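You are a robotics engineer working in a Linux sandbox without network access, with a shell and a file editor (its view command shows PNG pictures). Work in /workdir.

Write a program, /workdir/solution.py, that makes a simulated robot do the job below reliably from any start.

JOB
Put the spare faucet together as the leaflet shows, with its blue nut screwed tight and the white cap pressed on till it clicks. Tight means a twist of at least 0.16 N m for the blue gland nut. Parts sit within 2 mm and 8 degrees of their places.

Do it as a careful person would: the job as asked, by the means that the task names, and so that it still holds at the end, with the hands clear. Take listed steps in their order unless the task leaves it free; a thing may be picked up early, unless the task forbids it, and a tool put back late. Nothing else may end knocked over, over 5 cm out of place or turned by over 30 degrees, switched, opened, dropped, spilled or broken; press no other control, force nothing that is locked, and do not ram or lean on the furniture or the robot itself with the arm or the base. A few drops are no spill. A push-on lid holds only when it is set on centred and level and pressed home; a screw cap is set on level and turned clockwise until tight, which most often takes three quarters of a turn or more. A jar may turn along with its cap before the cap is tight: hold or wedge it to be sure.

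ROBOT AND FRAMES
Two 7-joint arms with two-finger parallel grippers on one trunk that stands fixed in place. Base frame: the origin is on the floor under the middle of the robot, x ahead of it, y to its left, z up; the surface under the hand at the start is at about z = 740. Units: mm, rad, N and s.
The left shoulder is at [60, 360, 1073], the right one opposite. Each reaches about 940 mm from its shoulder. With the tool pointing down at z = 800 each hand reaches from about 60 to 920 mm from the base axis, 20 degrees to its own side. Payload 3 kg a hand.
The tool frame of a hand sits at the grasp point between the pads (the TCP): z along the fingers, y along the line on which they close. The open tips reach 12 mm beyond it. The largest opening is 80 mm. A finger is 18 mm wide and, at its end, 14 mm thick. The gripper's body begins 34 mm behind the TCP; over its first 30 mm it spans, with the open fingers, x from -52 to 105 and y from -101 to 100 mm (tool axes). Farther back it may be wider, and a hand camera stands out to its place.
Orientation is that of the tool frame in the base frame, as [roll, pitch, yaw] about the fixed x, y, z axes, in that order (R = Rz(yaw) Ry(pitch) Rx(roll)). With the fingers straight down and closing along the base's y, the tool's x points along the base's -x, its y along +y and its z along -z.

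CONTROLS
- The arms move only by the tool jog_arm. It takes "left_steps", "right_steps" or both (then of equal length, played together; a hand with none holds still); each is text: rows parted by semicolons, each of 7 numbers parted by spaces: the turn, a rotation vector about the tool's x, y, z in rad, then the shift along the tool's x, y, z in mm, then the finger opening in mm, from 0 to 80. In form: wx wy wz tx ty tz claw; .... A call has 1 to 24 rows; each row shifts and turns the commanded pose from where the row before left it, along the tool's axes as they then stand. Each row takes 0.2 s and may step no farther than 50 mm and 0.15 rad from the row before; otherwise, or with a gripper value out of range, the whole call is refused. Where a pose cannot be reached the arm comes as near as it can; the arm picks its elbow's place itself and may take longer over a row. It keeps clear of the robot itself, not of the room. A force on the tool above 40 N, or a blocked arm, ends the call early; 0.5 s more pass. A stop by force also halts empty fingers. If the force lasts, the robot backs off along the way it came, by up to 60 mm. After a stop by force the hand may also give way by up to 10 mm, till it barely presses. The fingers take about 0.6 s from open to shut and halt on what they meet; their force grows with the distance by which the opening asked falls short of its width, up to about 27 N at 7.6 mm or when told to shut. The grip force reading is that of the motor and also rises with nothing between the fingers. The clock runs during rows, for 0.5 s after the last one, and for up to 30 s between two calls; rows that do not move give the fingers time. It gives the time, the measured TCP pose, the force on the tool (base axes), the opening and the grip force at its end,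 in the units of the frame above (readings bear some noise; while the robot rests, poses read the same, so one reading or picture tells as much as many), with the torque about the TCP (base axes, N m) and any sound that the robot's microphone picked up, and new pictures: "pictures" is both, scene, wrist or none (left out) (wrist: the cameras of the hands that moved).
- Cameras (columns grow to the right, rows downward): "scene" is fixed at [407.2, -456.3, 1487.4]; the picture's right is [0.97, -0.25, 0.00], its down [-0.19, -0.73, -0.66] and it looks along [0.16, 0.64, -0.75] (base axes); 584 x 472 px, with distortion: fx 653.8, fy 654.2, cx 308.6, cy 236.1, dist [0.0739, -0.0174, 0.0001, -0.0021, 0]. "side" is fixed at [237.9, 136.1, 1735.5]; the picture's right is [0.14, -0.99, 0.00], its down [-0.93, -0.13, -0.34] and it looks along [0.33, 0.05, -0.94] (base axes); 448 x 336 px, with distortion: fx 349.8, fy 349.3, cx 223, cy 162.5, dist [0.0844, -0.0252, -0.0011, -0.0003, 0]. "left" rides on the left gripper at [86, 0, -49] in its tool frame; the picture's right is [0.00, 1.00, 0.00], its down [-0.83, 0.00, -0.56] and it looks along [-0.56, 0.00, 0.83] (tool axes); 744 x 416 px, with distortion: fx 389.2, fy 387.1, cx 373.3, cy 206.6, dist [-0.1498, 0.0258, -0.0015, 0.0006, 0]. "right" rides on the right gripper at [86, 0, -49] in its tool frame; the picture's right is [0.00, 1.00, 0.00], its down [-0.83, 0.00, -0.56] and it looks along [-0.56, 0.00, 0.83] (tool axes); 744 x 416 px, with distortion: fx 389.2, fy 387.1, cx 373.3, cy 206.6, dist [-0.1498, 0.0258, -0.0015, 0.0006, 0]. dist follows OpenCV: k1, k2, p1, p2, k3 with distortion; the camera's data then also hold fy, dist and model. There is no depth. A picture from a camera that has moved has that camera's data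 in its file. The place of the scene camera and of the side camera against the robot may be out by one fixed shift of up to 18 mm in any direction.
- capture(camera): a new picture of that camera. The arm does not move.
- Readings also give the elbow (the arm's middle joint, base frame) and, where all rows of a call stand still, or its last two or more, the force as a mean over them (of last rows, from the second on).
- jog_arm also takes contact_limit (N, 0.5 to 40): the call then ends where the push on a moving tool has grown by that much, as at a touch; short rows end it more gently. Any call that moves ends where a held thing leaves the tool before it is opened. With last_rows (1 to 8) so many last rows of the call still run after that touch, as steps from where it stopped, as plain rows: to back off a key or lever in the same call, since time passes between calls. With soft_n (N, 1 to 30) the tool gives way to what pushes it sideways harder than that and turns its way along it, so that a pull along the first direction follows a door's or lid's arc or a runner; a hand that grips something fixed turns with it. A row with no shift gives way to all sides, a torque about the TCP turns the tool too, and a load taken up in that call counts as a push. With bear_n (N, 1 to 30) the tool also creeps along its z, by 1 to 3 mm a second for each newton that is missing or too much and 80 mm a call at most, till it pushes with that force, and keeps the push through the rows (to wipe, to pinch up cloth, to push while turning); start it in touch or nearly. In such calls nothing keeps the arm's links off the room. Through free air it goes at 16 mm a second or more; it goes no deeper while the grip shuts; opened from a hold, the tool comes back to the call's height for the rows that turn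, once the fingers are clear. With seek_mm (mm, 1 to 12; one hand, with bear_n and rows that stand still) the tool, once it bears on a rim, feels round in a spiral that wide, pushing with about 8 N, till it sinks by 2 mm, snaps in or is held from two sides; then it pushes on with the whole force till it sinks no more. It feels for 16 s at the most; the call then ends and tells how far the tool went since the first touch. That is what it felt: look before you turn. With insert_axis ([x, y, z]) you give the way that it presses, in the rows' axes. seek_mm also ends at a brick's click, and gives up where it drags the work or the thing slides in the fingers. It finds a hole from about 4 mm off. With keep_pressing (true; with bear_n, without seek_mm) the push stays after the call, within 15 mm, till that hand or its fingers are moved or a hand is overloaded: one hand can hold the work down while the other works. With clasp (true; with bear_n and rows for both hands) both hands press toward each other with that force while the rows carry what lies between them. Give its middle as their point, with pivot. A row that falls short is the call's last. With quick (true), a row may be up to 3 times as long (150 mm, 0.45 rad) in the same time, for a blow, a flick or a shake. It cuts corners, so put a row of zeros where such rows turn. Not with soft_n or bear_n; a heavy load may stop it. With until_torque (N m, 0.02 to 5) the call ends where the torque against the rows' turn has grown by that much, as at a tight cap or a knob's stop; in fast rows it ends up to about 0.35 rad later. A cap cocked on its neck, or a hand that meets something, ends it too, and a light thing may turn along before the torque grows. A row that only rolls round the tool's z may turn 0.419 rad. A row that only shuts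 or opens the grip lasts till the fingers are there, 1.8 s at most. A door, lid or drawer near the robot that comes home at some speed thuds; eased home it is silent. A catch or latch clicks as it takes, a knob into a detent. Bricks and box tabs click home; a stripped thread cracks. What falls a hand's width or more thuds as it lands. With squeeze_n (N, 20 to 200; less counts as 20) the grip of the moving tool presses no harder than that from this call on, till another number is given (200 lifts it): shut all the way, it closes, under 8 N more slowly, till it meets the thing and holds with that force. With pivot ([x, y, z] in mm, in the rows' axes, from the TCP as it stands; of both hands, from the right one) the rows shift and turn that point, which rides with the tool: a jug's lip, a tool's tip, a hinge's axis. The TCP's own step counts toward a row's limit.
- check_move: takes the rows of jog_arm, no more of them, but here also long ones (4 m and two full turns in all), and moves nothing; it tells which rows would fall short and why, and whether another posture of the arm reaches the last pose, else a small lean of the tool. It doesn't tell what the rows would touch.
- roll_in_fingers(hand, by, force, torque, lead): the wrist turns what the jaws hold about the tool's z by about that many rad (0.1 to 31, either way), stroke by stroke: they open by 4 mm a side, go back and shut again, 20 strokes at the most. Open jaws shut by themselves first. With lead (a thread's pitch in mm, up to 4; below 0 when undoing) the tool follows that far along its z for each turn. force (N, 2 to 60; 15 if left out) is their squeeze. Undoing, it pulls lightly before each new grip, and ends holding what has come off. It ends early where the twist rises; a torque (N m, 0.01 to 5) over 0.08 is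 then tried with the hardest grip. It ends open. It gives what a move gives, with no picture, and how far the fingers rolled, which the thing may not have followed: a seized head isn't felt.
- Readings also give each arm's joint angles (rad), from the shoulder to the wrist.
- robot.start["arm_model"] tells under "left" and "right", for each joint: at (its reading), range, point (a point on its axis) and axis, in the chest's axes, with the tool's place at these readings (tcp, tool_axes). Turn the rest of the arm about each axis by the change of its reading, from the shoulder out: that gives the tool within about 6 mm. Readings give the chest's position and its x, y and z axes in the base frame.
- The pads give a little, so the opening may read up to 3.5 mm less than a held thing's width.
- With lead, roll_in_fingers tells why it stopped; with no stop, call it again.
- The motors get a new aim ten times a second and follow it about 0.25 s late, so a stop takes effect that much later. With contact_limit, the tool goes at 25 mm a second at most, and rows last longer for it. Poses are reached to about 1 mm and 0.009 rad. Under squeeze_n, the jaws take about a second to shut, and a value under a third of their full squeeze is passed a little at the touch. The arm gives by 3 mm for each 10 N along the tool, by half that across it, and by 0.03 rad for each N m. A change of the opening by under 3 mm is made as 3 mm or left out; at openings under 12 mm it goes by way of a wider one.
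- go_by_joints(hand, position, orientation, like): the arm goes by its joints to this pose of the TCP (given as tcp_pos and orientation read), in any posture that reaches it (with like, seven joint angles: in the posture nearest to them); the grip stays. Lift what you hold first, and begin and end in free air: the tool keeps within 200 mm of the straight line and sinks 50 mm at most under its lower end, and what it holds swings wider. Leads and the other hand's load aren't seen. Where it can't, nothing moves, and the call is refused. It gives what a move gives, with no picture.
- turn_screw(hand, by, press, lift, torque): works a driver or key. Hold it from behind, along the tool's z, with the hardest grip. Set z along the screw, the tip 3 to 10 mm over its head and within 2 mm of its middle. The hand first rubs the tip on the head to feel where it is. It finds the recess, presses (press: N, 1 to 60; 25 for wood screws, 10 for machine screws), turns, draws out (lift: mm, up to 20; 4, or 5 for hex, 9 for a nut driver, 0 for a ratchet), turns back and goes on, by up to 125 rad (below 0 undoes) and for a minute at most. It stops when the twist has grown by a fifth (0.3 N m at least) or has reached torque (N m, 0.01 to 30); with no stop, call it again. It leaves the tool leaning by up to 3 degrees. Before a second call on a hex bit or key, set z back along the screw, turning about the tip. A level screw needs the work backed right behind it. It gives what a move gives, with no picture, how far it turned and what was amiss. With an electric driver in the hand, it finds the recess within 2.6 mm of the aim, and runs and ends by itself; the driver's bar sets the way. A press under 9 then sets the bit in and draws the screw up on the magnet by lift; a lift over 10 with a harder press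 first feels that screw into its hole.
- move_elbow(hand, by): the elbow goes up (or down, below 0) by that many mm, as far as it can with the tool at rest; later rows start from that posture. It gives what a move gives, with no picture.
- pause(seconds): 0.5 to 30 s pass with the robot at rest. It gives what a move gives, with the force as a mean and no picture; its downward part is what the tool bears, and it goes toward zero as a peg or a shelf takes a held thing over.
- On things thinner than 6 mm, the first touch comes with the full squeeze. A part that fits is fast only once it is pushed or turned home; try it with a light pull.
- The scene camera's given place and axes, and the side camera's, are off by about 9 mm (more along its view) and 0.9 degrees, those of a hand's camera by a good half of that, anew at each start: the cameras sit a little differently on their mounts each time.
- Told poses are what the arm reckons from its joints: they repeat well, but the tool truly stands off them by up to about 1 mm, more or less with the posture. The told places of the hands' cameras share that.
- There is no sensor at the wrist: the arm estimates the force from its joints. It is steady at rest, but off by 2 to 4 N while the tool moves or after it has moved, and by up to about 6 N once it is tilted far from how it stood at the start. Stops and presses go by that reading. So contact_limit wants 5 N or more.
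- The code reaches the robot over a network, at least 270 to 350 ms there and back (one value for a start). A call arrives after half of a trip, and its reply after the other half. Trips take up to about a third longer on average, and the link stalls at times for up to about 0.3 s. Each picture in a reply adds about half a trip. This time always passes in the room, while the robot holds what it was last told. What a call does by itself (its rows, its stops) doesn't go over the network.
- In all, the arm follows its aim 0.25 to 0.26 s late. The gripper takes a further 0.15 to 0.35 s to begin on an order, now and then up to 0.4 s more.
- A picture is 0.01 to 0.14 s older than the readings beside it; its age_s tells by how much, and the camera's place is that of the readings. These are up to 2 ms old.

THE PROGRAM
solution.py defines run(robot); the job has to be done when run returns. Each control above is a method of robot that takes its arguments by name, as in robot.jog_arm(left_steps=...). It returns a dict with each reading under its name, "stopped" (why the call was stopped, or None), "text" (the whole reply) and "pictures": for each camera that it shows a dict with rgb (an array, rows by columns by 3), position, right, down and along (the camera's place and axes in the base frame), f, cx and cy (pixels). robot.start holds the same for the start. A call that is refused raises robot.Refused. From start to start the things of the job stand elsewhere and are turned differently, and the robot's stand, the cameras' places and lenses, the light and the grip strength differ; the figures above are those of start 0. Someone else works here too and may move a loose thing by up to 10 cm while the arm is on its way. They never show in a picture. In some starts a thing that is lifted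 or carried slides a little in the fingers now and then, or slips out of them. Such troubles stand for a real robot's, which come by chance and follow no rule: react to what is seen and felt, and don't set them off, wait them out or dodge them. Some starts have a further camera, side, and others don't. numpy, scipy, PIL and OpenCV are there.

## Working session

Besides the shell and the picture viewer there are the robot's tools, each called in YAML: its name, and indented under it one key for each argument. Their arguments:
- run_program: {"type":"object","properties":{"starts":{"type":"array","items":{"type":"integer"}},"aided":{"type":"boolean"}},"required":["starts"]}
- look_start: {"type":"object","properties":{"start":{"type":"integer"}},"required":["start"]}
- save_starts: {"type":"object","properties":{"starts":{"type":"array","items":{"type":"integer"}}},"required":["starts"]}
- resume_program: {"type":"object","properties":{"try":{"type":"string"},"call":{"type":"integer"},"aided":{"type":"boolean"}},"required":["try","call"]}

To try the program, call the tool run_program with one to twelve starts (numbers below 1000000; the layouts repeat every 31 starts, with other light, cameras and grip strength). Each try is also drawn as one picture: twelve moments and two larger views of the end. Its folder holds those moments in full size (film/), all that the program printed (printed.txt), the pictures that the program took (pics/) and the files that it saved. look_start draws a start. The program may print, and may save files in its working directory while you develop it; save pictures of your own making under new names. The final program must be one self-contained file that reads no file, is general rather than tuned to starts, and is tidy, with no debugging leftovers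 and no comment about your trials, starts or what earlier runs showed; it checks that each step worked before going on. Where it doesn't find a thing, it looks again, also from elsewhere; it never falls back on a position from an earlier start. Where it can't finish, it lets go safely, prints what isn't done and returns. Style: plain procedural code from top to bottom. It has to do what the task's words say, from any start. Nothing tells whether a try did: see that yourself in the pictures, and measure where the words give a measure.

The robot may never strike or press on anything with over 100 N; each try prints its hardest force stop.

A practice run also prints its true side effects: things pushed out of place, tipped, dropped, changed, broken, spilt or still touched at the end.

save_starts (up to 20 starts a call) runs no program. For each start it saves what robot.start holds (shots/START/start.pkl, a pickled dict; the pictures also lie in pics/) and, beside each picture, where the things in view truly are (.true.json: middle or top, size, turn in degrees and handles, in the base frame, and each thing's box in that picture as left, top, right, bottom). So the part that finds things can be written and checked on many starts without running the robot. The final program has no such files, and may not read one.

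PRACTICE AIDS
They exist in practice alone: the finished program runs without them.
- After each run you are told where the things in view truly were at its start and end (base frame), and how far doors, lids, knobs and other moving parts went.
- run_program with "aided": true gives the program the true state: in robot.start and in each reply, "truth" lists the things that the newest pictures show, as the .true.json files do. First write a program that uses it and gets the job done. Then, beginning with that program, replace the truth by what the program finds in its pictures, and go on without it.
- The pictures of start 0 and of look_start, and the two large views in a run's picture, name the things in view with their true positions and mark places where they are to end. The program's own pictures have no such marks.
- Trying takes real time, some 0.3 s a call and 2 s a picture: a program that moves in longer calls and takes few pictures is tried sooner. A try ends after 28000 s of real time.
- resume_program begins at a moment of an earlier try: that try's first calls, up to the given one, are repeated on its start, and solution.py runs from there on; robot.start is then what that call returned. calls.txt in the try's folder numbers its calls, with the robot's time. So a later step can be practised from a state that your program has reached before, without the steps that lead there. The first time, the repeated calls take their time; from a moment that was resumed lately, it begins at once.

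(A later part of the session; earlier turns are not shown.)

run_program:
  starts: [6027,6029,6031,6036,6037,6038,6039,6040,6041,6042,6043,6044]

```text
start 6027: the program ran to its end; ended at 1133 s after 657 calls; force stops 0; side effects: none; picture: runs/069_start6027/film.png
truly, at the start (base frame, mm): steel strainer cup middle [689.0, -2.0, 746.0], turned -25.0 degrees; black seat ring middle [722.0, -61.0, 745.0], turned -43.0 degrees; white valve disc middle [721.0, 241.0, 745.0], turned -115.0 degrees; brass spindle middle [651.0, -88.0, 766.0], turned -149.0 degrees; red packing ring middle [624.0, 158.0, 745.0], turned -40.0 degrees; blue faucet lever middle [636.0, -221.0, 746.0], turned 135.0 degrees; blue gland nut middle [527.0, 85.0, 748.0], turned -159.0 degrees; white lever cap middle [665.0, 307.0, 746.0], turned 94.0 degrees; fan wheel middle [670.0, -460.0, 761.0], turned -90.0 degrees
truly, at the end (base frame, mm): steel strainer cup middle [770.0, 70.0, 800.0], turned 106.0 degrees; black seat ring middle [770.0, 71.0, 811.0], turned -89.0 degrees; white valve disc middle [770.0, 70.0, 822.0], turned -89.0 degrees; brass spindle middle [770.0, 70.0, 854.0], turned -89.0 degrees; red packing ring middle [770.0, 70.0, 841.0], turned -15.0 degrees; blue faucet lever middle [742.0, 70.0, 867.0], turned -180.0 degrees; blue gland nut middle [770.0, 70.0, 844.0], turned -138.0 degrees; white lever cap middle [770.0, 70.0, 880.0], turned 94.0 degrees; fan wheel middle [670.0, -460.0, 761.0], turned -90.0 degrees
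fitting the strainer: stopped in row 1 (left hand): the held thing left the tool; the commanded pose is now the measured one
fitting the lever: stopped in row 6 (left hand): the held thing left the tool; the commanded pose is now the measured one

start 6029: the program ran to its end; ended at 910 s after 538 calls; force stops 0; side effects: none; picture: runs/069_start6029/film.png
truly, at the start (base frame, mm): steel strainer cup middle [631.0, 176.0, 746.0], turned -123.0 degrees; black seat ring middle [545.0, -39.0, 745.0], turned 66.0 degrees; white valve disc middle [799.0, 262.0, 745.0], turned 80.0 degrees; brass spindle middle [778.0, -238.0, 766.0], turned -22.0 degrees; red packing ring middle [559.0, 172.0, 745.0], turned -21.0 degrees; blue faucet lever middle [615.0, 9.0, 746.0], turned 95.0 degrees; blue gland nut middle [793.0, -137.0, 748.0], turned -37.0 degrees; white lever cap middle [618.0, 350.0, 746.0], turned -78.0 degrees
truly, at the end (base frame, mm): steel strainer cup middle [720.0, 70.0, 800.0], turned -91.0 degrees; black seat ring middle [720.0, 70.0, 811.0], turned 103.0 degrees; white valve disc middle [720.0, 70.0, 822.0], turned 88.0 degrees; brass spindle middle [720.0, 70.0, 854.0], turned -1.0 degrees; red packing ring middle [720.0, 70.0, 841.0], turned -1.0 degrees; blue faucet lever middle [692.0, 70.0, 867.0], turned 179.0 degrees; blue gland nut middle [720.0, 70.0, 844.0], turned 26.0 degrees; white lever cap middle [720.0, 70.0, 880.0], turned -78.0 degrees; fan wheel middle [620.0, -460.0, 761.0], turned -90.0 degrees

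start 6031: the program ran to its end; ended at 784 s after 485 calls; force stops 0; side effects: none; picture: runs/069_start6031/film.png
truly, at the start (base frame, mm): steel strainer cup middle [563.0, 451.0, 746.0], turned -152.0 degrees; black seat ring middle [711.0, 342.0, 745.0], turned -18.0 degrees; white valve disc middle [858.0, 430.0, 745.0], turned -138.0 degrees; brass spindle middle [613.0, -3.0, 766.0], turned 11.0 degrees; red packing ring middle [822.0, 360.0, 745.0], turned 4.0 degrees; blue faucet lever middle [729.0, -120.0, 746.0], turned 32.0 degrees; blue gland nut middle [547.0, 116.0, 748.0], turned 75.0 degrees; white lever cap middle [606.0, 108.0, 746.0], turned 41.0 degrees
truly, at the end (base frame, mm): steel strainer cup middle [720.0, 171.0, 800.0], turned -149.0 degrees; black seat ring middle [720.0, 170.0, 811.0], turned -15.0 degrees; white valve disc middle [720.0, 170.0, 822.0], turned -89.0 degrees; brass spindle middle [720.0, 170.0, 854.0], turned 0.0 degrees; red packing ring middle [720.0, 170.0, 841.0], turned 5.0 degrees; blue faucet lever middle [692.0, 170.0, 867.0], turned -180.0 degrees; blue gland nut middle [720.0, 170.0, 844.0], turned 109.0 degrees; white lever cap middle [720.0, 170.0, 880.0], turned -9.0 degrees; fan wheel middle [620.0, -360.0, 761.0], turned -90.0 degrees

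start 6036: the program ran to its end; ended at 675 s after 393 calls; force stops 0; side effects: none; picture: runs/069_start6036/film.png
truly, at the start (base frame, mm): steel strainer cup middle [753.0, 380.0, 746.0], turned -44.0 degrees; black seat ring middle [697.0, 26.0, 745.0], turned -154.0 degrees; white valve disc middle [671.0, 274.0, 745.0], turned 20.0 degrees; brass spindle middle [787.0, 200.0, 766.0], turned -89.0 degrees; red packing ring middle [525.0, 258.0, 745.0], turned -101.0 degrees; blue faucet lever middle [734.0, -57.0, 746.0], turned -41.0 degrees; blue gland nut middle [594.0, 153.0, 748.0], turned -95.0 degrees; white lever cap middle [703.0, 375.0, 746.0], turned -91.0 degrees
truly, at the end (base frame, mm): steel strainer cup middle [720.0, 120.0, 800.0], turned -42.0 degrees; black seat ring middle [720.0, 120.0, 811.0], turned 135.0 degrees; white valve disc middle [720.0, 120.0, 822.0], turned 91.0 degrees; brass spindle middle [720.0, 120.0, 854.0], turned 2.0 degrees; red packing ring middle [720.0, 120.0, 841.0], turned -91.0 degrees; blue faucet lever middle [692.0, 119.0, 867.0], turned -178.0 degrees; blue gland nut middle [720.0, 120.0, 844.0], turned -101.0 degrees; white lever cap middle [720.0, 120.0, 880.0], turned -91.0 degrees; fan wheel middle [620.0, -410.0, 761.0], turned -90.0 degrees

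start 6037: the program ran to its end; ended at 1484 s after 985 calls; force stops 0; side effects: none; picture: runs/069_start6037/film.png
truly, at the start (base frame, mm): steel strainer cup middle [855.0, 359.0, 746.0], turned 125.0 degrees; black seat ring middle [737.0, 320.0, 745.0], turned 20.0 degrees; white valve disc middle [556.0, 288.0, 745.0], turned 62.0 degrees; brass spindle middle [535.0, -17.0, 766.0], turned 83.0 degrees; red packing ring middle [488.0, 352.0, 745.0], turned 74.0 degrees; blue faucet lever middle [633.0, -229.0, 746.0], turned 164.0 degrees; blue gland nut middle [483.0, 202.0, 748.0], turned 54.0 degrees; white lever cap middle [644.0, 227.0, 746.0], turned 74.0 degrees
truly, at the end (base frame, mm): steel strainer cup middle [670.0, 120.0, 800.0], turned 125.0 degrees; black seat ring middle [670.0, 121.0, 811.0], turned -113.0 degrees; white valve disc middle [670.0, 120.0, 822.0], turned 88.0 degrees; red packing ring middle [670.0, 120.0, 841.0], turned 75.0 degrees; blue faucet lever middle [642.0, 120.0, 867.0], turned 180.0 degrees; blue gland nut middle [670.0, 120.0, 844.0], turned 74.0 degrees; white lever cap middle [670.0, 120.0, 880.0], turned 135.0 degrees; fan wheel middle [570.0, -410.0, 761.0], turned -90.0 degrees
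fitting the strainer: stopped in row 6 (left hand): the held thing left the tool; the commanded pose is now the measured one
fitting the strainer: stopped in row 7 (left hand): the held thing left the tool; the commanded pose is now the measured one
fitting the strainer: stopped in row 4 (left hand): the held thing left the tool; the commanded pose is now the measured one
fitting the strainer: stopped in row 6 (left hand): the held thing left the tool; the commanded pose is now the measured one
fitting the strainer: stopped in row 5 (left hand): the held thing left the tool; the commanded pose is now the measured one
fitting the seat ring: stopped in row 7 (left hand): the held thing left the tool; the commanded pose is now the measured one
fitting the lever: the looks of the right camera do not agree
fitting the lever: stopped in row 6 (left hand): the held thing left the tool; the commanded pose is now the measured one

start 6038: the program ran to its end; ended at 886 s after 530 calls; force stops 0; side effects: none; picture: runs/069_start6038/film.png
truly, at the start (base frame, mm): steel strainer cup middle [720.0, 271.0, 746.0], turned -60.0 degrees; black seat ring middle [538.0, -7.0, 745.0], turned 55.0 degrees; white valve disc middle [765.0, -77.0, 745.0], turned 103.0 degrees; brass spindle middle [679.0, 79.0, 766.0], turned -90.0 degrees; red packing ring middle [648.0, 244.0, 745.0], turned 162.0 degrees; blue faucet lever middle [757.0, -155.0, 746.0], turned 0.0 degrees; blue gland nut middle [764.0, 161.0, 748.0], turned -126.0 degrees; white lever cap middle [658.0, 167.0, 746.0], turned -83.0 degrees
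truly, at the end (base frame, mm): steel strainer cup middle [820.0, 70.0, 800.0], turned -51.0 degrees; black seat ring middle [820.0, 70.0, 811.0], turned 95.0 degrees; white valve disc middle [820.0, 70.0, 822.0], turned 89.0 degrees; brass spindle middle [820.0, 70.0, 854.0], turned -90.0 degrees; red packing ring middle [820.0, 70.0, 841.0], turned 171.0 degrees; blue faucet lever middle [792.0, 70.0, 867.0], turned 179.0 degrees; blue gland nut middle [820.0, 70.0, 844.0], turned -72.0 degrees; white lever cap middle [820.0, 70.0, 880.0], turned -63.0 degrees

start 6039: the program ran to its end; ended at 843 s after 523 calls; force stops 0; side effects: none; picture: runs/069_start6039/film.png
truly, at the start (base frame, mm): steel strainer cup middle [737.0, 487.0, 746.0], turned 159.0 degrees; black seat ring middle [617.0, 78.0, 745.0], turned 6.0 degrees; white valve disc middle [461.0, 336.0, 745.0], turned -10.0 degrees; brass spindle middle [681.0, 281.0, 766.0], turned 29.0 degrees; red packing ring middle [627.0, 420.0, 745.0], turned -105.0 degrees; blue faucet lever middle [711.0, 58.0, 746.0], turned -130.0 degrees; blue gland nut middle [575.0, -21.0, 748.0], turned 77.0 degrees; white lever cap middle [623.0, 195.0, 746.0], turned -99.0 degrees
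truly, at the end (base frame, mm): steel strainer cup middle [720.0, 170.0, 800.0], turned 146.0 degrees; black seat ring middle [720.0, 170.0, 811.0], turned -15.0 degrees; white valve disc middle [720.0, 170.0, 822.0], turned 88.0 degrees; brass spindle middle [720.0, 170.0, 854.0], turned 91.0 degrees; red packing ring middle [720.0, 170.0, 841.0], turned -93.0 degrees; blue faucet lever middle [692.0, 170.0, 867.0], turned -179.0 degrees; blue gland nut middle [720.0, 170.0, 844.0], turned 120.0 degrees; white lever cap middle [720.0, 170.0, 880.0], turned -15.0 degrees; faucet leaflet middle [931.0, 292.0, 873.0], turned -77.0 degrees; fan wheel middle [620.0, -360.0, 761.0], turned -90.0 degrees
fitting the disc: it is not in its place

start 6040: the program ran to its end; ended at 825 s after 518 calls; force stops 0; side effects: none; picture: runs/069_start6040/film.png
truly, at the start (base frame, mm): steel strainer cup middle [533.0, -8.0, 746.0], turned 132.0 degrees; black seat ring middle [583.0, -210.0, 745.0], turned 34.0 degrees; white valve disc middle [602.0, -120.0, 745.0], turned 139.0 degrees; brass spindle middle [368.0, -25.0, 766.0], turned -170.0 degrees; red packing ring middle [561.0, 93.0, 745.0], turned 32.0 degrees; blue faucet lever middle [682.0, -247.0, 746.0], turned -116.0 degrees; blue gland nut middle [573.0, 203.0, 748.0], turned -19.0 degrees; white lever cap middle [581.0, 345.0, 746.0], turned 28.0 degrees; fan wheel middle [570.0, -460.0, 761.0], turned -90.0 degrees
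truly, at the end (base frame, mm): steel strainer cup middle [670.0, 70.0, 800.0], turned 123.0 degrees; black seat ring middle [670.0, 70.0, 811.0], turned 83.0 degrees; white valve disc middle [670.0, 70.0, 822.0], turned -88.0 degrees; brass spindle middle [670.0, 70.0, 854.0], turned -90.0 degrees; red packing ring middle [670.0, 70.0, 841.0], turned 73.0 degrees; blue faucet lever middle [642.0, 69.0, 867.0], turned -180.0 degrees; blue gland nut middle [670.0, 70.0, 844.0], turned 1.0 degrees; white lever cap middle [670.0, 70.0, 880.0], turned 28.0 degrees; fan wheel middle [570.0, -460.0, 761.0], turned -90.0 degrees; faucet leaflet middle [896.0, 161.0, 873.0], turned -82.0 degrees

start 6041: the program ran to its end; ended at 929 s after 567 calls; force stops 0; side effects: none; picture: runs/069_start6041/film.png
truly, at the start (base frame, mm): steel strainer cup middle [552.0, 62.0, 746.0], turned -149.0 degrees; black seat ring middle [784.0, 167.0, 745.0], turned -89.0 degrees; white valve disc middle [641.0, 181.0, 745.0], turned -166.0 degrees; brass spindle middle [623.0, 97.0, 766.0], turned 31.0 degrees; red packing ring middle [569.0, 7.0, 745.0], turned -75.0 degrees; blue faucet lever middle [578.0, -72.0, 746.0], turned 118.0 degrees; blue gland nut middle [702.0, -77.0, 748.0], turned 77.0 degrees; white lever cap middle [707.0, 233.0, 746.0], turned 102.0 degrees
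truly, at the end (base frame, mm): steel strainer cup middle [670.0, 71.0, 800.0], turned -24.0 degrees; black seat ring middle [670.0, 70.0, 811.0], turned -105.0 degrees; white valve disc middle [670.0, 71.0, 822.0], turned -90.0 degrees; brass spindle middle [670.0, 70.0, 854.0], turned 0.0 degrees; red packing ring middle [671.0, 70.0, 841.0], turned -95.0 degrees; blue faucet lever middle [642.0, 71.0, 867.0], turned -180.0 degrees; blue gland nut middle [670.0, 70.0, 844.0], turned 111.0 degrees; white lever cap middle [670.0, 70.0, 880.0], turned 111.0 degrees; fan wheel middle [570.0, -460.0, 761.0], turned -90.0 degrees
fitting the spindle: stopped in row 4 (left hand): the held thing left the tool; the commanded pose is now the measured one

start 6042: the program ran to its end; ended at 645 s after 379 calls; force stops 0; side effects: none; picture: runs/069_start6042/film.png
truly, at the start (base frame, mm): steel strainer cup middle [451.0, 247.0, 746.0], turned -50.0 degrees; black seat ring middle [541.0, 210.0, 745.0], turned -102.0 degrees; white valve disc middle [656.0, 282.0, 745.0], turned -92.0 degrees; brass spindle middle [663.0, -80.0, 766.0], turned 52.0 degrees; red packing ring middle [665.0, 31.0, 745.0], turned 54.0 degrees; blue faucet lever middle [580.0, 1.0, 746.0], turned 12.0 degrees; blue gland nut middle [547.0, 143.0, 748.0], turned 116.0 degrees; white lever cap middle [701.0, 349.0, 746.0], turned 49.0 degrees
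truly, at the end (base frame, mm): steel strainer cup middle [670.0, 120.0, 800.0], turned -30.0 degrees; black seat ring middle [670.0, 119.0, 811.0], turned -59.0 degrees; white valve disc middle [670.0, 120.0, 822.0], turned -93.0 degrees; brass spindle middle [670.0, 120.0, 854.0], turned 91.0 degrees; red packing ring middle [670.0, 120.0, 841.0], turned -16.0 degrees; blue faucet lever middle [642.0, 119.0, 867.0], turned -179.0 degrees; blue gland nut middle [670.0, 120.0, 844.0], turned 95.0 degrees; white lever cap middle [670.0, 120.0, 880.0], turned 49.0 degrees; fan wheel middle [570.0, -410.0, 761.0], turned -90.0 degrees; faucet leaflet middle [895.0, 118.0, 873.0], turned -97.0 degrees

start 6043: the program ran to its end; ended at 826 s after 506 calls; force stops 0; side effects: none; picture: runs/069_start6043/film.png
truly, at the start (base frame, mm): steel strainer cup middle [566.0, 145.0, 746.0], turned -88.0 degrees; black seat ring middle [628.0, 97.0, 745.0], turned 6.0 degrees; white valve disc middle [620.0, 192.0, 745.0], turned -105.0 degrees; brass spindle middle [656.0, 7.0, 766.0], turned -48.0 degrees; red packing ring middle [489.0, 262.0, 745.0], turned -171.0 degrees; blue faucet lever middle [717.0, -91.0, 746.0], turned 13.0 degrees; blue gland nut middle [782.0, 209.0, 748.0], turned -83.0 degrees; white lever cap middle [524.0, 94.0, 746.0], turned -93.0 degrees
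truly, at the end (base frame, mm): steel strainer cup middle [720.0, 70.0, 800.0], turned -79.0 degrees; black seat ring middle [720.0, 70.0, 811.0], turned 66.0 degrees; white valve disc middle [720.0, 70.0, 822.0], turned -92.0 degrees; brass spindle middle [720.0, 70.0, 854.0], turned -90.0 degrees; red packing ring middle [720.0, 70.0, 841.0], turned -162.0 degrees; blue faucet lever middle [692.0, 70.0, 867.0], turned -179.0 degrees; blue gland nut middle [720.0, 70.0, 844.0], turned -69.0 degrees; white lever cap middle [720.0, 70.0, 880.0], turned -63.0 degrees; fan wheel middle [620.0, -460.0, 761.0], turned -90.0 degrees

start 6044: the program ran to its end; ended at 937 s after 584 calls; force stops 0; side effects: none; picture: runs/069_start6044/film.png
truly, at the start (base frame, mm): steel strainer cup middle [504.0, 231.0, 746.0], turned 46.0 degrees; black seat ring middle [739.0, 199.0, 745.0], turned 139.0 degrees; white valve disc middle [608.0, 238.0, 745.0], turned -118.0 degrees; brass spindle middle [609.0, 81.0, 766.0], turned -172.0 degrees; red packing ring middle [634.0, 311.0, 745.0], turned 70.0 degrees; blue faucet lever middle [808.0, -91.0, 746.0], turned -91.0 degrees; blue gland nut middle [628.0, 4.0, 748.0], turned 51.0 degrees; white lever cap middle [766.0, -142.0, 746.0], turned 36.0 degrees
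truly, at the end (base frame, mm): steel strainer cup middle [720.0, 70.0, 800.0], turned 62.0 degrees; black seat ring middle [720.0, 70.0, 811.0], turned -178.0 degrees; white valve disc middle [720.0, 70.0, 822.0], turned -90.0 degrees; brass spindle middle [720.0, 70.0, 854.0], turned 179.0 degrees; red packing ring middle [720.0, 70.0, 841.0], turned 71.0 degrees; blue faucet lever middle [692.0, 70.0, 867.0], turned 179.0 degrees; blue gland nut middle [720.0, 70.0, 844.0], turned 31.0 degrees; white lever cap middle [720.0, 70.0, 880.0], turned 99.0 degrees; fan wheel middle [620.0, -460.0, 761.0], turned -90.0 degrees
```

```bash
cd /workdir && md5sum solution.py dev/final_v4.py && wc -l solution.py && ls runs | tail -20
```

```text
c483a91a31453f6b1f726ae88287252c  solution.py
c483a91a31453f6b1f726ae88287252c  dev/final_v4.py
1470 solution.py
064_start6035
065_start6026
065_start6029
065_start6030
065_start6031
066_start6026
067_start6026
068_start6030
069_start6027
069_start6029
069_start6031
069_start6036
069_start6037
069_start6038
069_start6039
069_start6040
069_start6041
069_start6042
069_start6043
069_start6044
```

```bash
cd /workdir && sed -n 1,420p solution.py
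```

```text
"""Put the spare faucet together in the leaflet's order.

The left hand surveys the table, calibrates its camera on the faucet's bore and fits the parts
one by one. A part that it cannot take as it must go in is first moved to a free spot.
Lengths are in mm and angles in degrees, in the base frame unless said otherwise.
"""
import itertools

import cv2
import numpy as np
from scipy import ndimage
from scipy.optimize import least_squares
from scipy.spatial.distance import cdist
from scipy.spatial.transform import Rotation

TABLE = 740.0
RIM = TABLE + 105.0          # top of the faucet's bore
CARRY = RIM + 80.0           # height of the TCP on the way
TIP = 12.5                   # the fingertips reach this far beyond the TCP
WRIST = 207.0                # from the TCP back to the wrist
WRIST_OFFSET = 88.0          # from there sideways to the end of the forearm
ARM = 710.0                  # from the shoulder to the end of the forearm, not quite stretched
SHOULDER = {'left': np.array([60.0, 360.0, 1073.0]), 'right': np.array([60.0, -360.0, 1073.0])}
SIDE = {'left': 1, 'right': -1}           # the arms mirror each other
PARK = {'left': (600, 370, 1020), 'right': (360, -540, 1060)}
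CAMERA = np.array([86.0, 0.0, -49.0])     # in the tool frame
SIGHT = np.array([-0.563, 0.0, 0.827])
# Boxes round half of the hand in the tool frame: its body in three steps, a plug, the camera, its strut, the wrist.
HAND = [[(-20, 0, -55), (20, 101, -34)], [(-26, 0, -80), (26, 101, -55)], [(-34, 0, -160), (34, 101, -80)],
        [(-52, 0, -82), (0, 20, -42)], [(72, 0, -80), (106, 22, -45)], [(0, 0, -95), (90, 12, -68)],
        [(-58, 0, -330), (58, 58, -110)]]
# Balls (x, height, radius) that make up the faucet from its nozzle to its stand, and its plate; the bore is at x = 0.
FAUCET = [(-77, 38, 15), (-69, 55, 11.5), (-60, 67, 11.5), (-50, 72, 11.5), (-40, 74, 11.5), (-30, 75, 11.5),
          (0, 58, 23), (0, 76, 23), (0, 94, 23), (28, 80, 20), (55, 80, 20)]
PLATE = np.array([[-31, -60, 0], [100, 60, 5]])
STEEP = 20.0                 # a hand that leans more comes in aslant
SURVEYS = [((0, 0), 0), ((40, -70), 30), ((-50, 0), -35)]     # a shift and a turn for each round of looks
CELL, MAP_CORNER, MAP_SIZE = 5.0, np.array([330.0, -480.0]), (160, 240)

# In the leaflet's order. drums: (radius, from, to) over the part's foot; tone: log brightness,
# red and blue against the wood; tips: height of the fingertips over the foot in the grip;
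# width: the opening then; seat: height of the foot against the rim when fitted.
PARTS = {
    'strainer': dict(colour='grey', tone=(0.0, -0.17, 0.3), drums=[(14, 0, 12.2)], tips=6, width=26.5, seat=-51),
    'seat ring': dict(colour='grey', tone=(-0.9, -0.16, 0.33), drums=[(14, 0, 9.8)], tips=5.5, width=26.5, seat=-39),
    'disc': dict(colour='grey', tone=(0.55, -0.17, 0.31), drums=[(14, 0, 11)], tips=5.5, width=26.5, seat=-28),
    'spindle': dict(colour='brass', tone=(-0.6, 0.26, -1.1), tips=21, width=11, seat=-17,
                    drums=[(14, 0, 7), (6, 7, 33), (4.6, 33, 45), (2.8, 45, 53)]),
    'packing ring': dict(colour='red', tone=(-1.0, 0.8, 0.1), drums=[(14, 0, 10.2)], tips=5.5, width=26.5, seat=-9),
    'nut': dict(colour='blue', tone=(-0.65, -0.55, 1.27), drums=[(22.5, 0, 16.3)], tips=6, width=43.7, seat=-10),
    'lever': dict(colour='blue', tone=(-0.65, -0.55, 1.27), drums=[(11.5, 0, 11.5)], tips=2.5, width=22, seat=16),
    'cap': dict(colour='grey', tone=(0.55, -0.17, 0.31), drums=[(9, 0, 10), (7, 10, 11.5)], tips=4, width=17, seat=29),
}
# The lever's handle: distances from the hub's middle, the half widths there, and its height.
HANDLE = ((0, 62, 68.5), (6.4, 8, 4), 7.0)
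# A strip (from, to) of the top face that tells which way up a part lies, and the roughness that parts the two ways.
FACES = {'strainer': (2, 9.5, 0.07), 'nut': (9, 21, 0.025), 'lever': (36, 60, 0.014), 'cap': (-6, 6, 0.045)}
SPINDLE_TOP = 36.0           # over the rim
FINGER = np.array([0.0, -22.0, TIP])      # the tip of one finger in the tool frame, at an opening of 30
SQUARE = 7.0                 # the opening on the spindle's square

world = {}


class Trouble(Exception):
    """A step did not go as it should; it may be tried again."""


class Lost(Exception):
    """The job cannot be finished."""


# ---------------------------------------------------------------- moving

def spin(yaw):
    return Rotation.from_euler('z', yaw, degrees=True).as_matrix()


def frame(yaw, lean):
    """Tool axes with the fingers down; a positive lean points them away from the camera."""
    return spin(yaw) @ Rotation.from_euler('y', -lean, degrees=True).as_matrix() @ np.diag([-1.0, 1.0, -1.0])


def wrap(angle, period=360.0):
    return (angle + period / 2) % period - period / 2


def bearing(hand, p):
    x, y = np.asarray(p)[:2] - SHOULDER[hand][:2]
    return np.degrees(np.arctan2(y, x))


def distance(hand, p):
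    return np.linalg.norm(np.asarray(p)[..., :2] - SHOULDER[hand][:2], axis=-1)


def wrist_at(p, yaw, lean):
    return np.asarray(p) - WRIST * frame(yaw, lean)[:, 2]


def in_reach(hand, p, yaw, lean):
    """Whether the arm gets there without stretching fully or running a wrist joint to its end."""
    fingers = frame(yaw, lean)[:, 2]
    wrist = p - WRIST * fingers
    arm, az = wrist - SHOULDER[hand], bearing(hand, wrist)
    stretch = np.hypot(arm @ fingers, np.sqrt(arm @ arm - (arm @ fingers) ** 2) - WRIST_OFFSET)
    outward = np.degrees(np.arcsin(fingers @ spin(az)[:, 0]))
    wound = SIDE[hand] * (yaw - az)
    return stretch <= ARM and distance(hand, wrist) > 290 + 7 * max(0, outward) and -190 <= wound <= 108


def drawn_in(hand, p, yaw, lean):
    """The nearest place, higher or closer to the shoulder, that is in reach and clear of what stands on the table."""
    points, ways = obstacles(), itertools.product(range(0, 400, 5), range(0, 120, 20))
    for back, up in sorted(ways, key=lambda way: way[0] + 0.4 * way[1]):
        nearer = p + spin(bearing(hand, p)) @ (-back, 0, up)
        if in_reach(hand, nearer, yaw, lean) and clearance(points, nearer, yaw, lean, 80) > 15:
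            return nearer
    raise Trouble('a place to look from is out of reach')


def measured(hand):
    reply = world['reply']
    axes = Rotation.from_euler('xyz', reply[hand + '_orientation']).as_matrix()
    return np.array(reply[hand + '_tcp_pos'], float), axes


def adopt_pose(hand):
    """Take the measured pose for the commanded one; the last joint tells how the wrist is wound."""
    p, axes = measured(hand)
    wound = bearing(hand, p) + SIDE[hand] * np.degrees(world['reply'][hand + '_joint angles'][6])
    yaw = wound + wrap(np.degrees(np.arctan2(-axes[0, 1], axes[1, 1])) - wound)
    world[hand].update(p=p, axes=axes, yaw=yaw, lean=np.degrees(np.arcsin(-axes[2, 0])))


def jog(hand, rows, **options):
    """Play the rows and return why they were stopped, or None."""
    for first in range(0, len(rows), 24):
        text = '; '.join(' '.join(f'{v:.5f}' for v in [*row, world[hand]['opening']]) for row in rows[first:first + 24])
        world['reply'] = world['robot'].jog_arm(**{hand + '_steps': text}, **options)
        world['heard'] += world['reply'].get('heard') or ''
        if world['reply']['stopped']:
            return world['reply']['stopped']
    return None


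def move(hand, p, yaw=None, lean=None, step=45.0, **limit):
    """Move straight. With a limit of force or torque, the result says whether that ended the move."""
    arm = world[hand]
    start = np.array([*arm['p'], arm['yaw'], arm['lean']])
    goal = np.array([*p, arm['yaw'] if yaw is None else yaw, arm['lean'] if lean is None else lean], float)
    way = goal - start
    count = max(np.linalg.norm(way[:3]) / step, np.linalg.norm(way[3:]) / 7.0, 0.5)
    count = int(np.ceil(count if limit else 1.5 * count))
    rows, here, axes = [], arm['p'], arm['axes']
    for t in np.arange(1, count + 1) / count:
        pose = start + way * (t if limit else t * t * (3 - 2 * t))
        turned = frame(*pose[3:])
        rows.append([*Rotation.from_matrix(axes.T @ turned).as_rotvec(), *(axes.T @ (pose[:3] - here))])
        here, axes = pose[:3], turned
    stopped = jog(hand, rows, **limit)
    if not stopped:
        arm.update(p=goal[:3], axes=axes, yaw=goal[3], lean=goal[4])
        if not limit and np.linalg.norm(measured(hand)[0] - goal[:3]) > 15:
            adopt_pose(hand)
            raise Trouble('the arm fell short of its aim')
        return False
    if 'contact_limit' in limit and 'as much as was asked' in stopped:
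        along = np.clip((measured(hand)[0] - start[:3]) @ way[:3] / (way[:3] @ way[:3]), 0, 1)
        arm['p'] = start[:3] + along * way[:3]
        return True
    adopt_pose(hand)
    if 'until_torque' in limit and ('torque' in stopped or 'twist' in stopped):
        return True
    raise Trouble(stopped)


def settle(hand):
    """Take out what error a move in free air has left."""
    arm = world[hand]
    p = arm['p']
    for _ in range(3):
        here, axes = measured(hand)
        twisted = Rotation.from_matrix(axes.T @ arm['axes']).magnitude() > 0.012
        if np.linalg.norm((here - p) * (1, 1, 0.6)) < 0.6 and not twisted:
            return
        arm.update(p=here, axes=axes if twisted else arm['axes'])
        move(hand, p)
    if np.linalg.norm(measured(hand)[0] - p) > 6:
        adopt_pose(hand)
        raise Trouble('the arm does not get there')


def move_exactly(hand, p, yaw=None, lean=None):
    move(hand, p, yaw, lean)
    settle(hand)


def lower(hand, p):
    """Go down where nothing should be in the way."""
    free = world['reply'][hand + '_contact_force'][2]
    met = move(hand, p, step=5, contact_limit=9) or measured(hand)[0][2] > p[2] + 2.5
    if not met:
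        settle(hand)
    if met or world['reply'][hand + '_contact_force'][2] > free + 9:
        raise Trouble('the hand met something on its way down')


def set_fingers(hand, opening):
    world[hand]['opening'] = float(np.clip(opening, 0, 80))
    jog(hand, [[0] * 6] * 2)
    return world['reply'][hand + '_opening']


def raise_elbow(hand):
    """The elbow drifts sideways as the hand moves, to where the forearm could meet a wall."""
    arm = world[hand]
    out = SIDE[hand] * (world['reply'][hand + '_elbow'] - SHOULDER[hand])
    aside = out @ spin(bearing(hand, wrist_at(arm['p'], arm['yaw'], arm['lean'])))[:, 1]
    if abs(aside) > 55 or (aside > 20 and out[1] > 30):
        world['reply'] = world['robot'].move_elbow(hand=hand, by=100)


def glide(hand, p, yaw, lean):
    """Move straight with the elbow kept up; in stages near the shoulder, where it drifts fast."""
    arm = world[hand]
    start, goal = np.array([*arm['p'], arm['yaw'], arm['lean']]), np.array([*p, yaw, lean])
    near = min(distance(hand, wrist_at(pose[:3], *pose[3:])) for pose in (start, goal)) < 530
    stages = 1 + near * int(np.linalg.norm((goal - start) * (0.5, 0.5, 1, 1, 2)) / 55)
    for pose in np.linspace(start, goal, stages + 1)[1:]:
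        raise_elbow(hand)
        move(hand, pose[:3], *pose[3:])
    raise_elbow(hand)


def rise(hand):
    arm = world[hand]
    if arm['p'][2] < CARRY - 1:
        glide(hand, (*arm['p'][:2], CARRY), arm['yaw'], arm['lean'])


def travel(hand, p, yaw, lean):
    """Go up, across and down, turning on the robot's side of the table if the way is tight."""
    if p is not PARK[hand]:
        park('right' if hand == 'left' else 'left')
    rise(hand)
    arm = world[hand]
    start = np.array([*arm['p'], arm['yaw'], arm['lean']])
    goal = np.array([p[0], p[1], max(p[2], CARRY), yaw, lean])
    poses = start + np.linspace(0, 1, 15)[:, None] * (goal - start)
    room = [clearance(world['fixed'], pose[:3], *pose[3:], arm['opening']) for pose in poses]
    reached = all(in_reach(hand, pose[:3], *pose[3:]) for pose in poses[2:-2])
    if min(room) < min(room[0], room[-1], 25) - 3 or not reached:
        middle = np.r_[SHOULDER[hand][:2] + 560 * spin(bearing(hand, world.get('bore', p)))[:2, 0], CARRY + 20]
        glide(hand, middle, start[3], 0)
        glide(hand, middle, yaw, 0)
    glide(hand, goal[:3], yaw, lean)
    if p[2] < CARRY:
        glide(hand, p, yaw, lean)
    settle(hand)


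def unwind(hand):
    """Go back to the first posture by the joints, as straight moves cannot bring a flipped wrist back."""
    robot = world['robot']
    position, orientation, joints = (robot.start[hand + key] for key in ('_tcp_pos', '_orientation', '_joint angles'))
    world['reply'] = robot.go_by_joints(hand=hand, position=position, orientation=orientation, like=joints)
    adopt_pose(hand)


def park(hand):
    if np.linalg.norm(world[hand]['p'] - PARK[hand]) > 10:
        travel(hand, PARK[hand], bearing(hand, PARK[hand]), 0)


# ---------------------------------------------------------------- pictures

def tones_of(soft, hand):
    """Log brightness, red and blue of each pixel against the wood, made good where the picture is overexposed."""
    red, green, blue = np.moveaxis(np.log(soft + 6), -1, 0)
    tones = np.dstack([green, red - green, blue - green])
    clipped = np.moveaxis(soft > 248, -1, 0)
    if 'wood' not in world[hand]:
        warm = (red - blue > 0.3) & (red - blue < 1.0)
        world[hand]['wood'] = np.r_[np.median(green[warm]), np.median(tones[warm & ~clipped[0], 1:], axis=0)]
    tones -= world[hand]['wood'].astype(np.float32)
    glare = clipped[1] & (tones[..., 0] + tones[..., 2] < 0.42)
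    tones[glare, 2] = np.minimum(tones[glare, 2], 0)
    tones[clipped[0], 1] = np.maximum(tones[clipped[0], 1], -0.5 * tones[clipped[0], 2])
    tones[..., 0] += np.clip((soft[..., 2] - 235) / 20, 0, 1) * np.maximum(0, 0.5 - tones[..., 0])
    return tones


def shoot(hand):
    shot = world['robot'].capture(camera=hand)['pictures'][hand]
    u, _, vt = np.linalg.svd(np.column_stack([shot['right'], shot['down'], shot['along']]))
    soft = cv2.GaussianBlur(shot['rgb'].astype(np.float32), (0, 0), 0.7)
    cam = dict(told=(np.array(shot['position'], float), u @ vt), soft=soft, tones=tones_of(soft, hand),
               matrix=np.array([[shot['f'], 0, shot['cx']], [0, shot['fy'], shot['cy']], [0, 0, 1]]),
               dist=np.array(shot['dist'], float), stance=[world[hand][key] for key in ('p', 'yaw', 'lean')])
    return mounted(cam, world[hand]['mount'])


def mounted(cam, mount):
    """The camera with its told place corrected by a shift and a turn on its mount."""
    position, axes = cam['told']
    return dict(cam, position=position + axes @ mount[:3], axes=axes @ Rotation.from_rotvec(mount[3:6]).as_matrix())


def project(cam, points):
    q = (np.asarray(points, float) - cam['position']) @ cam['axes']
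    x, y = np.moveaxis(q[..., :2] / np.maximum(q[..., 2:], 1e-3), -1, 0)
    k1, k2, p1, p2, k3 = cam['dist']
    r2 = np.minimum(x * x + y * y, 4.0)
    k = 1 + r2 * (k1 + r2 * (k2 + r2 * k3))
    bent = np.stack([x * k + 2 * p1 * x * y + p2 * (r2 + 2 * x * x),
                     y * k + 2 * p2 * x * y + p1 * (r2 + 2 * y * y)], -1)
    return bent * cam['matrix'].diagonal()[:2] + cam['matrix'][:2, 2]


def on_level(cam, pixels, z):
    """Where the rays of these pixels meet the height z."""
    flat = cv2.undistortPointsIter(np.asarray(pixels, float).reshape(-1, 1, 2), cam['matrix'], cam['dist'],
                                   None, None, (3, 30, 1e-8)).reshape(-1, 2)
    rays = np.c_[flat, np.ones(len(flat))] @ cam['axes'].T
    return cam['position'] + rays * ((z - cam['position'][2]) / rays[:, 2:])


def sample(image, pixels):
    where = np.clip(pixels, -1e4, 1e4).astype(np.float32).reshape(len(pixels), -1, 2)
    values = cv2.remap(image.astype(np.float32, copy=False), where, None, cv2.INTER_LINEAR)
    return values.reshape(pixels.shape[:-1] + image.shape[2:])


def level_grid(corner, size, cell, z):
    x, y = np.meshgrid(*(corner[k] + cell * np.arange(size[k]) for k in (0, 1)), indexing='ij')
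    return np.stack([x, y, np.full(x.shape, float(z))], -1)


def colour_masks(tones):
    red, blue = tones[..., 1], tones[..., 2]
    return {'grey': (blue - red > 0.25) & (blue - red <= 1.0), 'blue': blue - red > 1.0,
            'red': (red > 0.35) & (blue > -0.3), 'brass': (blue < -0.33) & (red > 0.03)}


def not_wood(tones):
    return np.any(list(colour_masks(tones).values()), axis=0)


def eye(hand):
    """Where the hand's camera is in the tool frame."""
    return CAMERA + np.column_stack([(0, 1, 0), np.cross(SIGHT, (0, 1, 0)), SIGHT]) @ world[hand]['mount'][:3]


def view_pose(target, far, yaw, lean):
    """The pose from which the left camera has the target in the middle of its picture."""
    return np.asarray(target, float) - frame(yaw, lean) @ (eye('left') + far * SIGHT), yaw, lean


def arc(radius, z, middle, half, count=40):
    """Points of a level circle about the origin, and their outward directions."""
    angles = np.radians(middle + np.linspace(-half, half, count))
    out = np.c_[np.cos(angles), np.sin(angles), np.zeros(count)]
    return radius * out + (0, 0, z), out


def heading(cam, p):
    x, y = (p - cam['position'])[:2]
    return np.degrees(np.arctan2(y, x))


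def long_axis(points):
    x, y = np.linalg.eigh(np.cov(points[:, :2].T))[1][:, 1]
    return np.degrees(np.arctan2(y, x))


def find_edges(cam, points, out, image, mix, span):
    """Search across a model's edge for the steepest rise of the mixed channels.

    Returns the pixels found, the directions of the search and a weight for each.
    """
    pixels = project(cam, points)
    along = project(cam, points + 0.1 * np.cross((0, 0, 1), out)) - pixels
    along /= np.linalg.norm(along, axis=1, keepdims=True)
    across = along[:, ::-1] * (1, -1)
    across *= np.sign(np.sum(across * (project(cam, points + 0.1 * out) - pixels), axis=1, keepdims=True))
    steps = np.arange(-span - 2, span + 2.01, 0.5)
    line = pixels[:, None] + across[:, None] * steps[:, None]
    profile = sum(sample(image, line + k * along[:, None]) for k in (-1, 0, 1)) / 3
    profile = np.sum(profile * np.reshape(mix, (-1, 1, 3)), axis=2)
    slope = (profile[:, 3:] - profile[:, :-3]) / 1.5
    best, row = 1 + np.argmax(slope[:, 1:-1], axis=1), np.arange(len(points))
    before, peak, after = (slope[row, best + k] for k in (-1, 0, 1))
    bend = np.minimum(before - 2 * peak + after, -1e-6)
    offset = steps[best] + 0.75 + np.clip(0.25 * (before - after) / bend, -0.5, 0.5)
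    inside = np.all((pixels > span + 3) & (pixels < np.array(image.shape[1::-1]) - span - 4), axis=1)
    good = inside & (peak >= np.maximum(before, after)) & (peak > 0.025)
    return pixels + across * offset[:, None], across, np.where(good, np.minimum(peak / 0.1, 1), 0)


def misfit(cam, points, edges):
    pixels, across, weight = edges
    return weight * np.sum((project(cam, points) - pixels) * across, axis=1)


def fit_edges(cam, pose, outline, spans):
    """Fit a pose (x, y, z, yaw) at its height to a picture. outline(cam, pose) gives the edges to go by."""
    pose = np.array(pose, float)
    for span in spans:
        points, out, image, mix = outline(cam, pose)
        edges = find_edges(cam, placed(points, pose), out @ spin(pose[3]).T, image, mix, span)
        free = [0, 1, 3] if np.abs(points[:, :2]).max() > 30 else [0, 1]
        change = np.eye(4)[free]
        fit = least_squares(lambda d: np.r_[misfit(cam, placed(points, pose + d @ change), edges), 0.05 * d],
                            np.zeros(len(free)), loss='cauchy', f_scale=0.5)
        pose += fit.x @ change
    close = np.abs(misfit(cam, placed(points, pose), edges)) < edges[2]
    return dict(pose=pose, cam=cam, points=points @ spin(pose[3]).T, edges=edges, quality=np.mean(close * edges[2]))
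```

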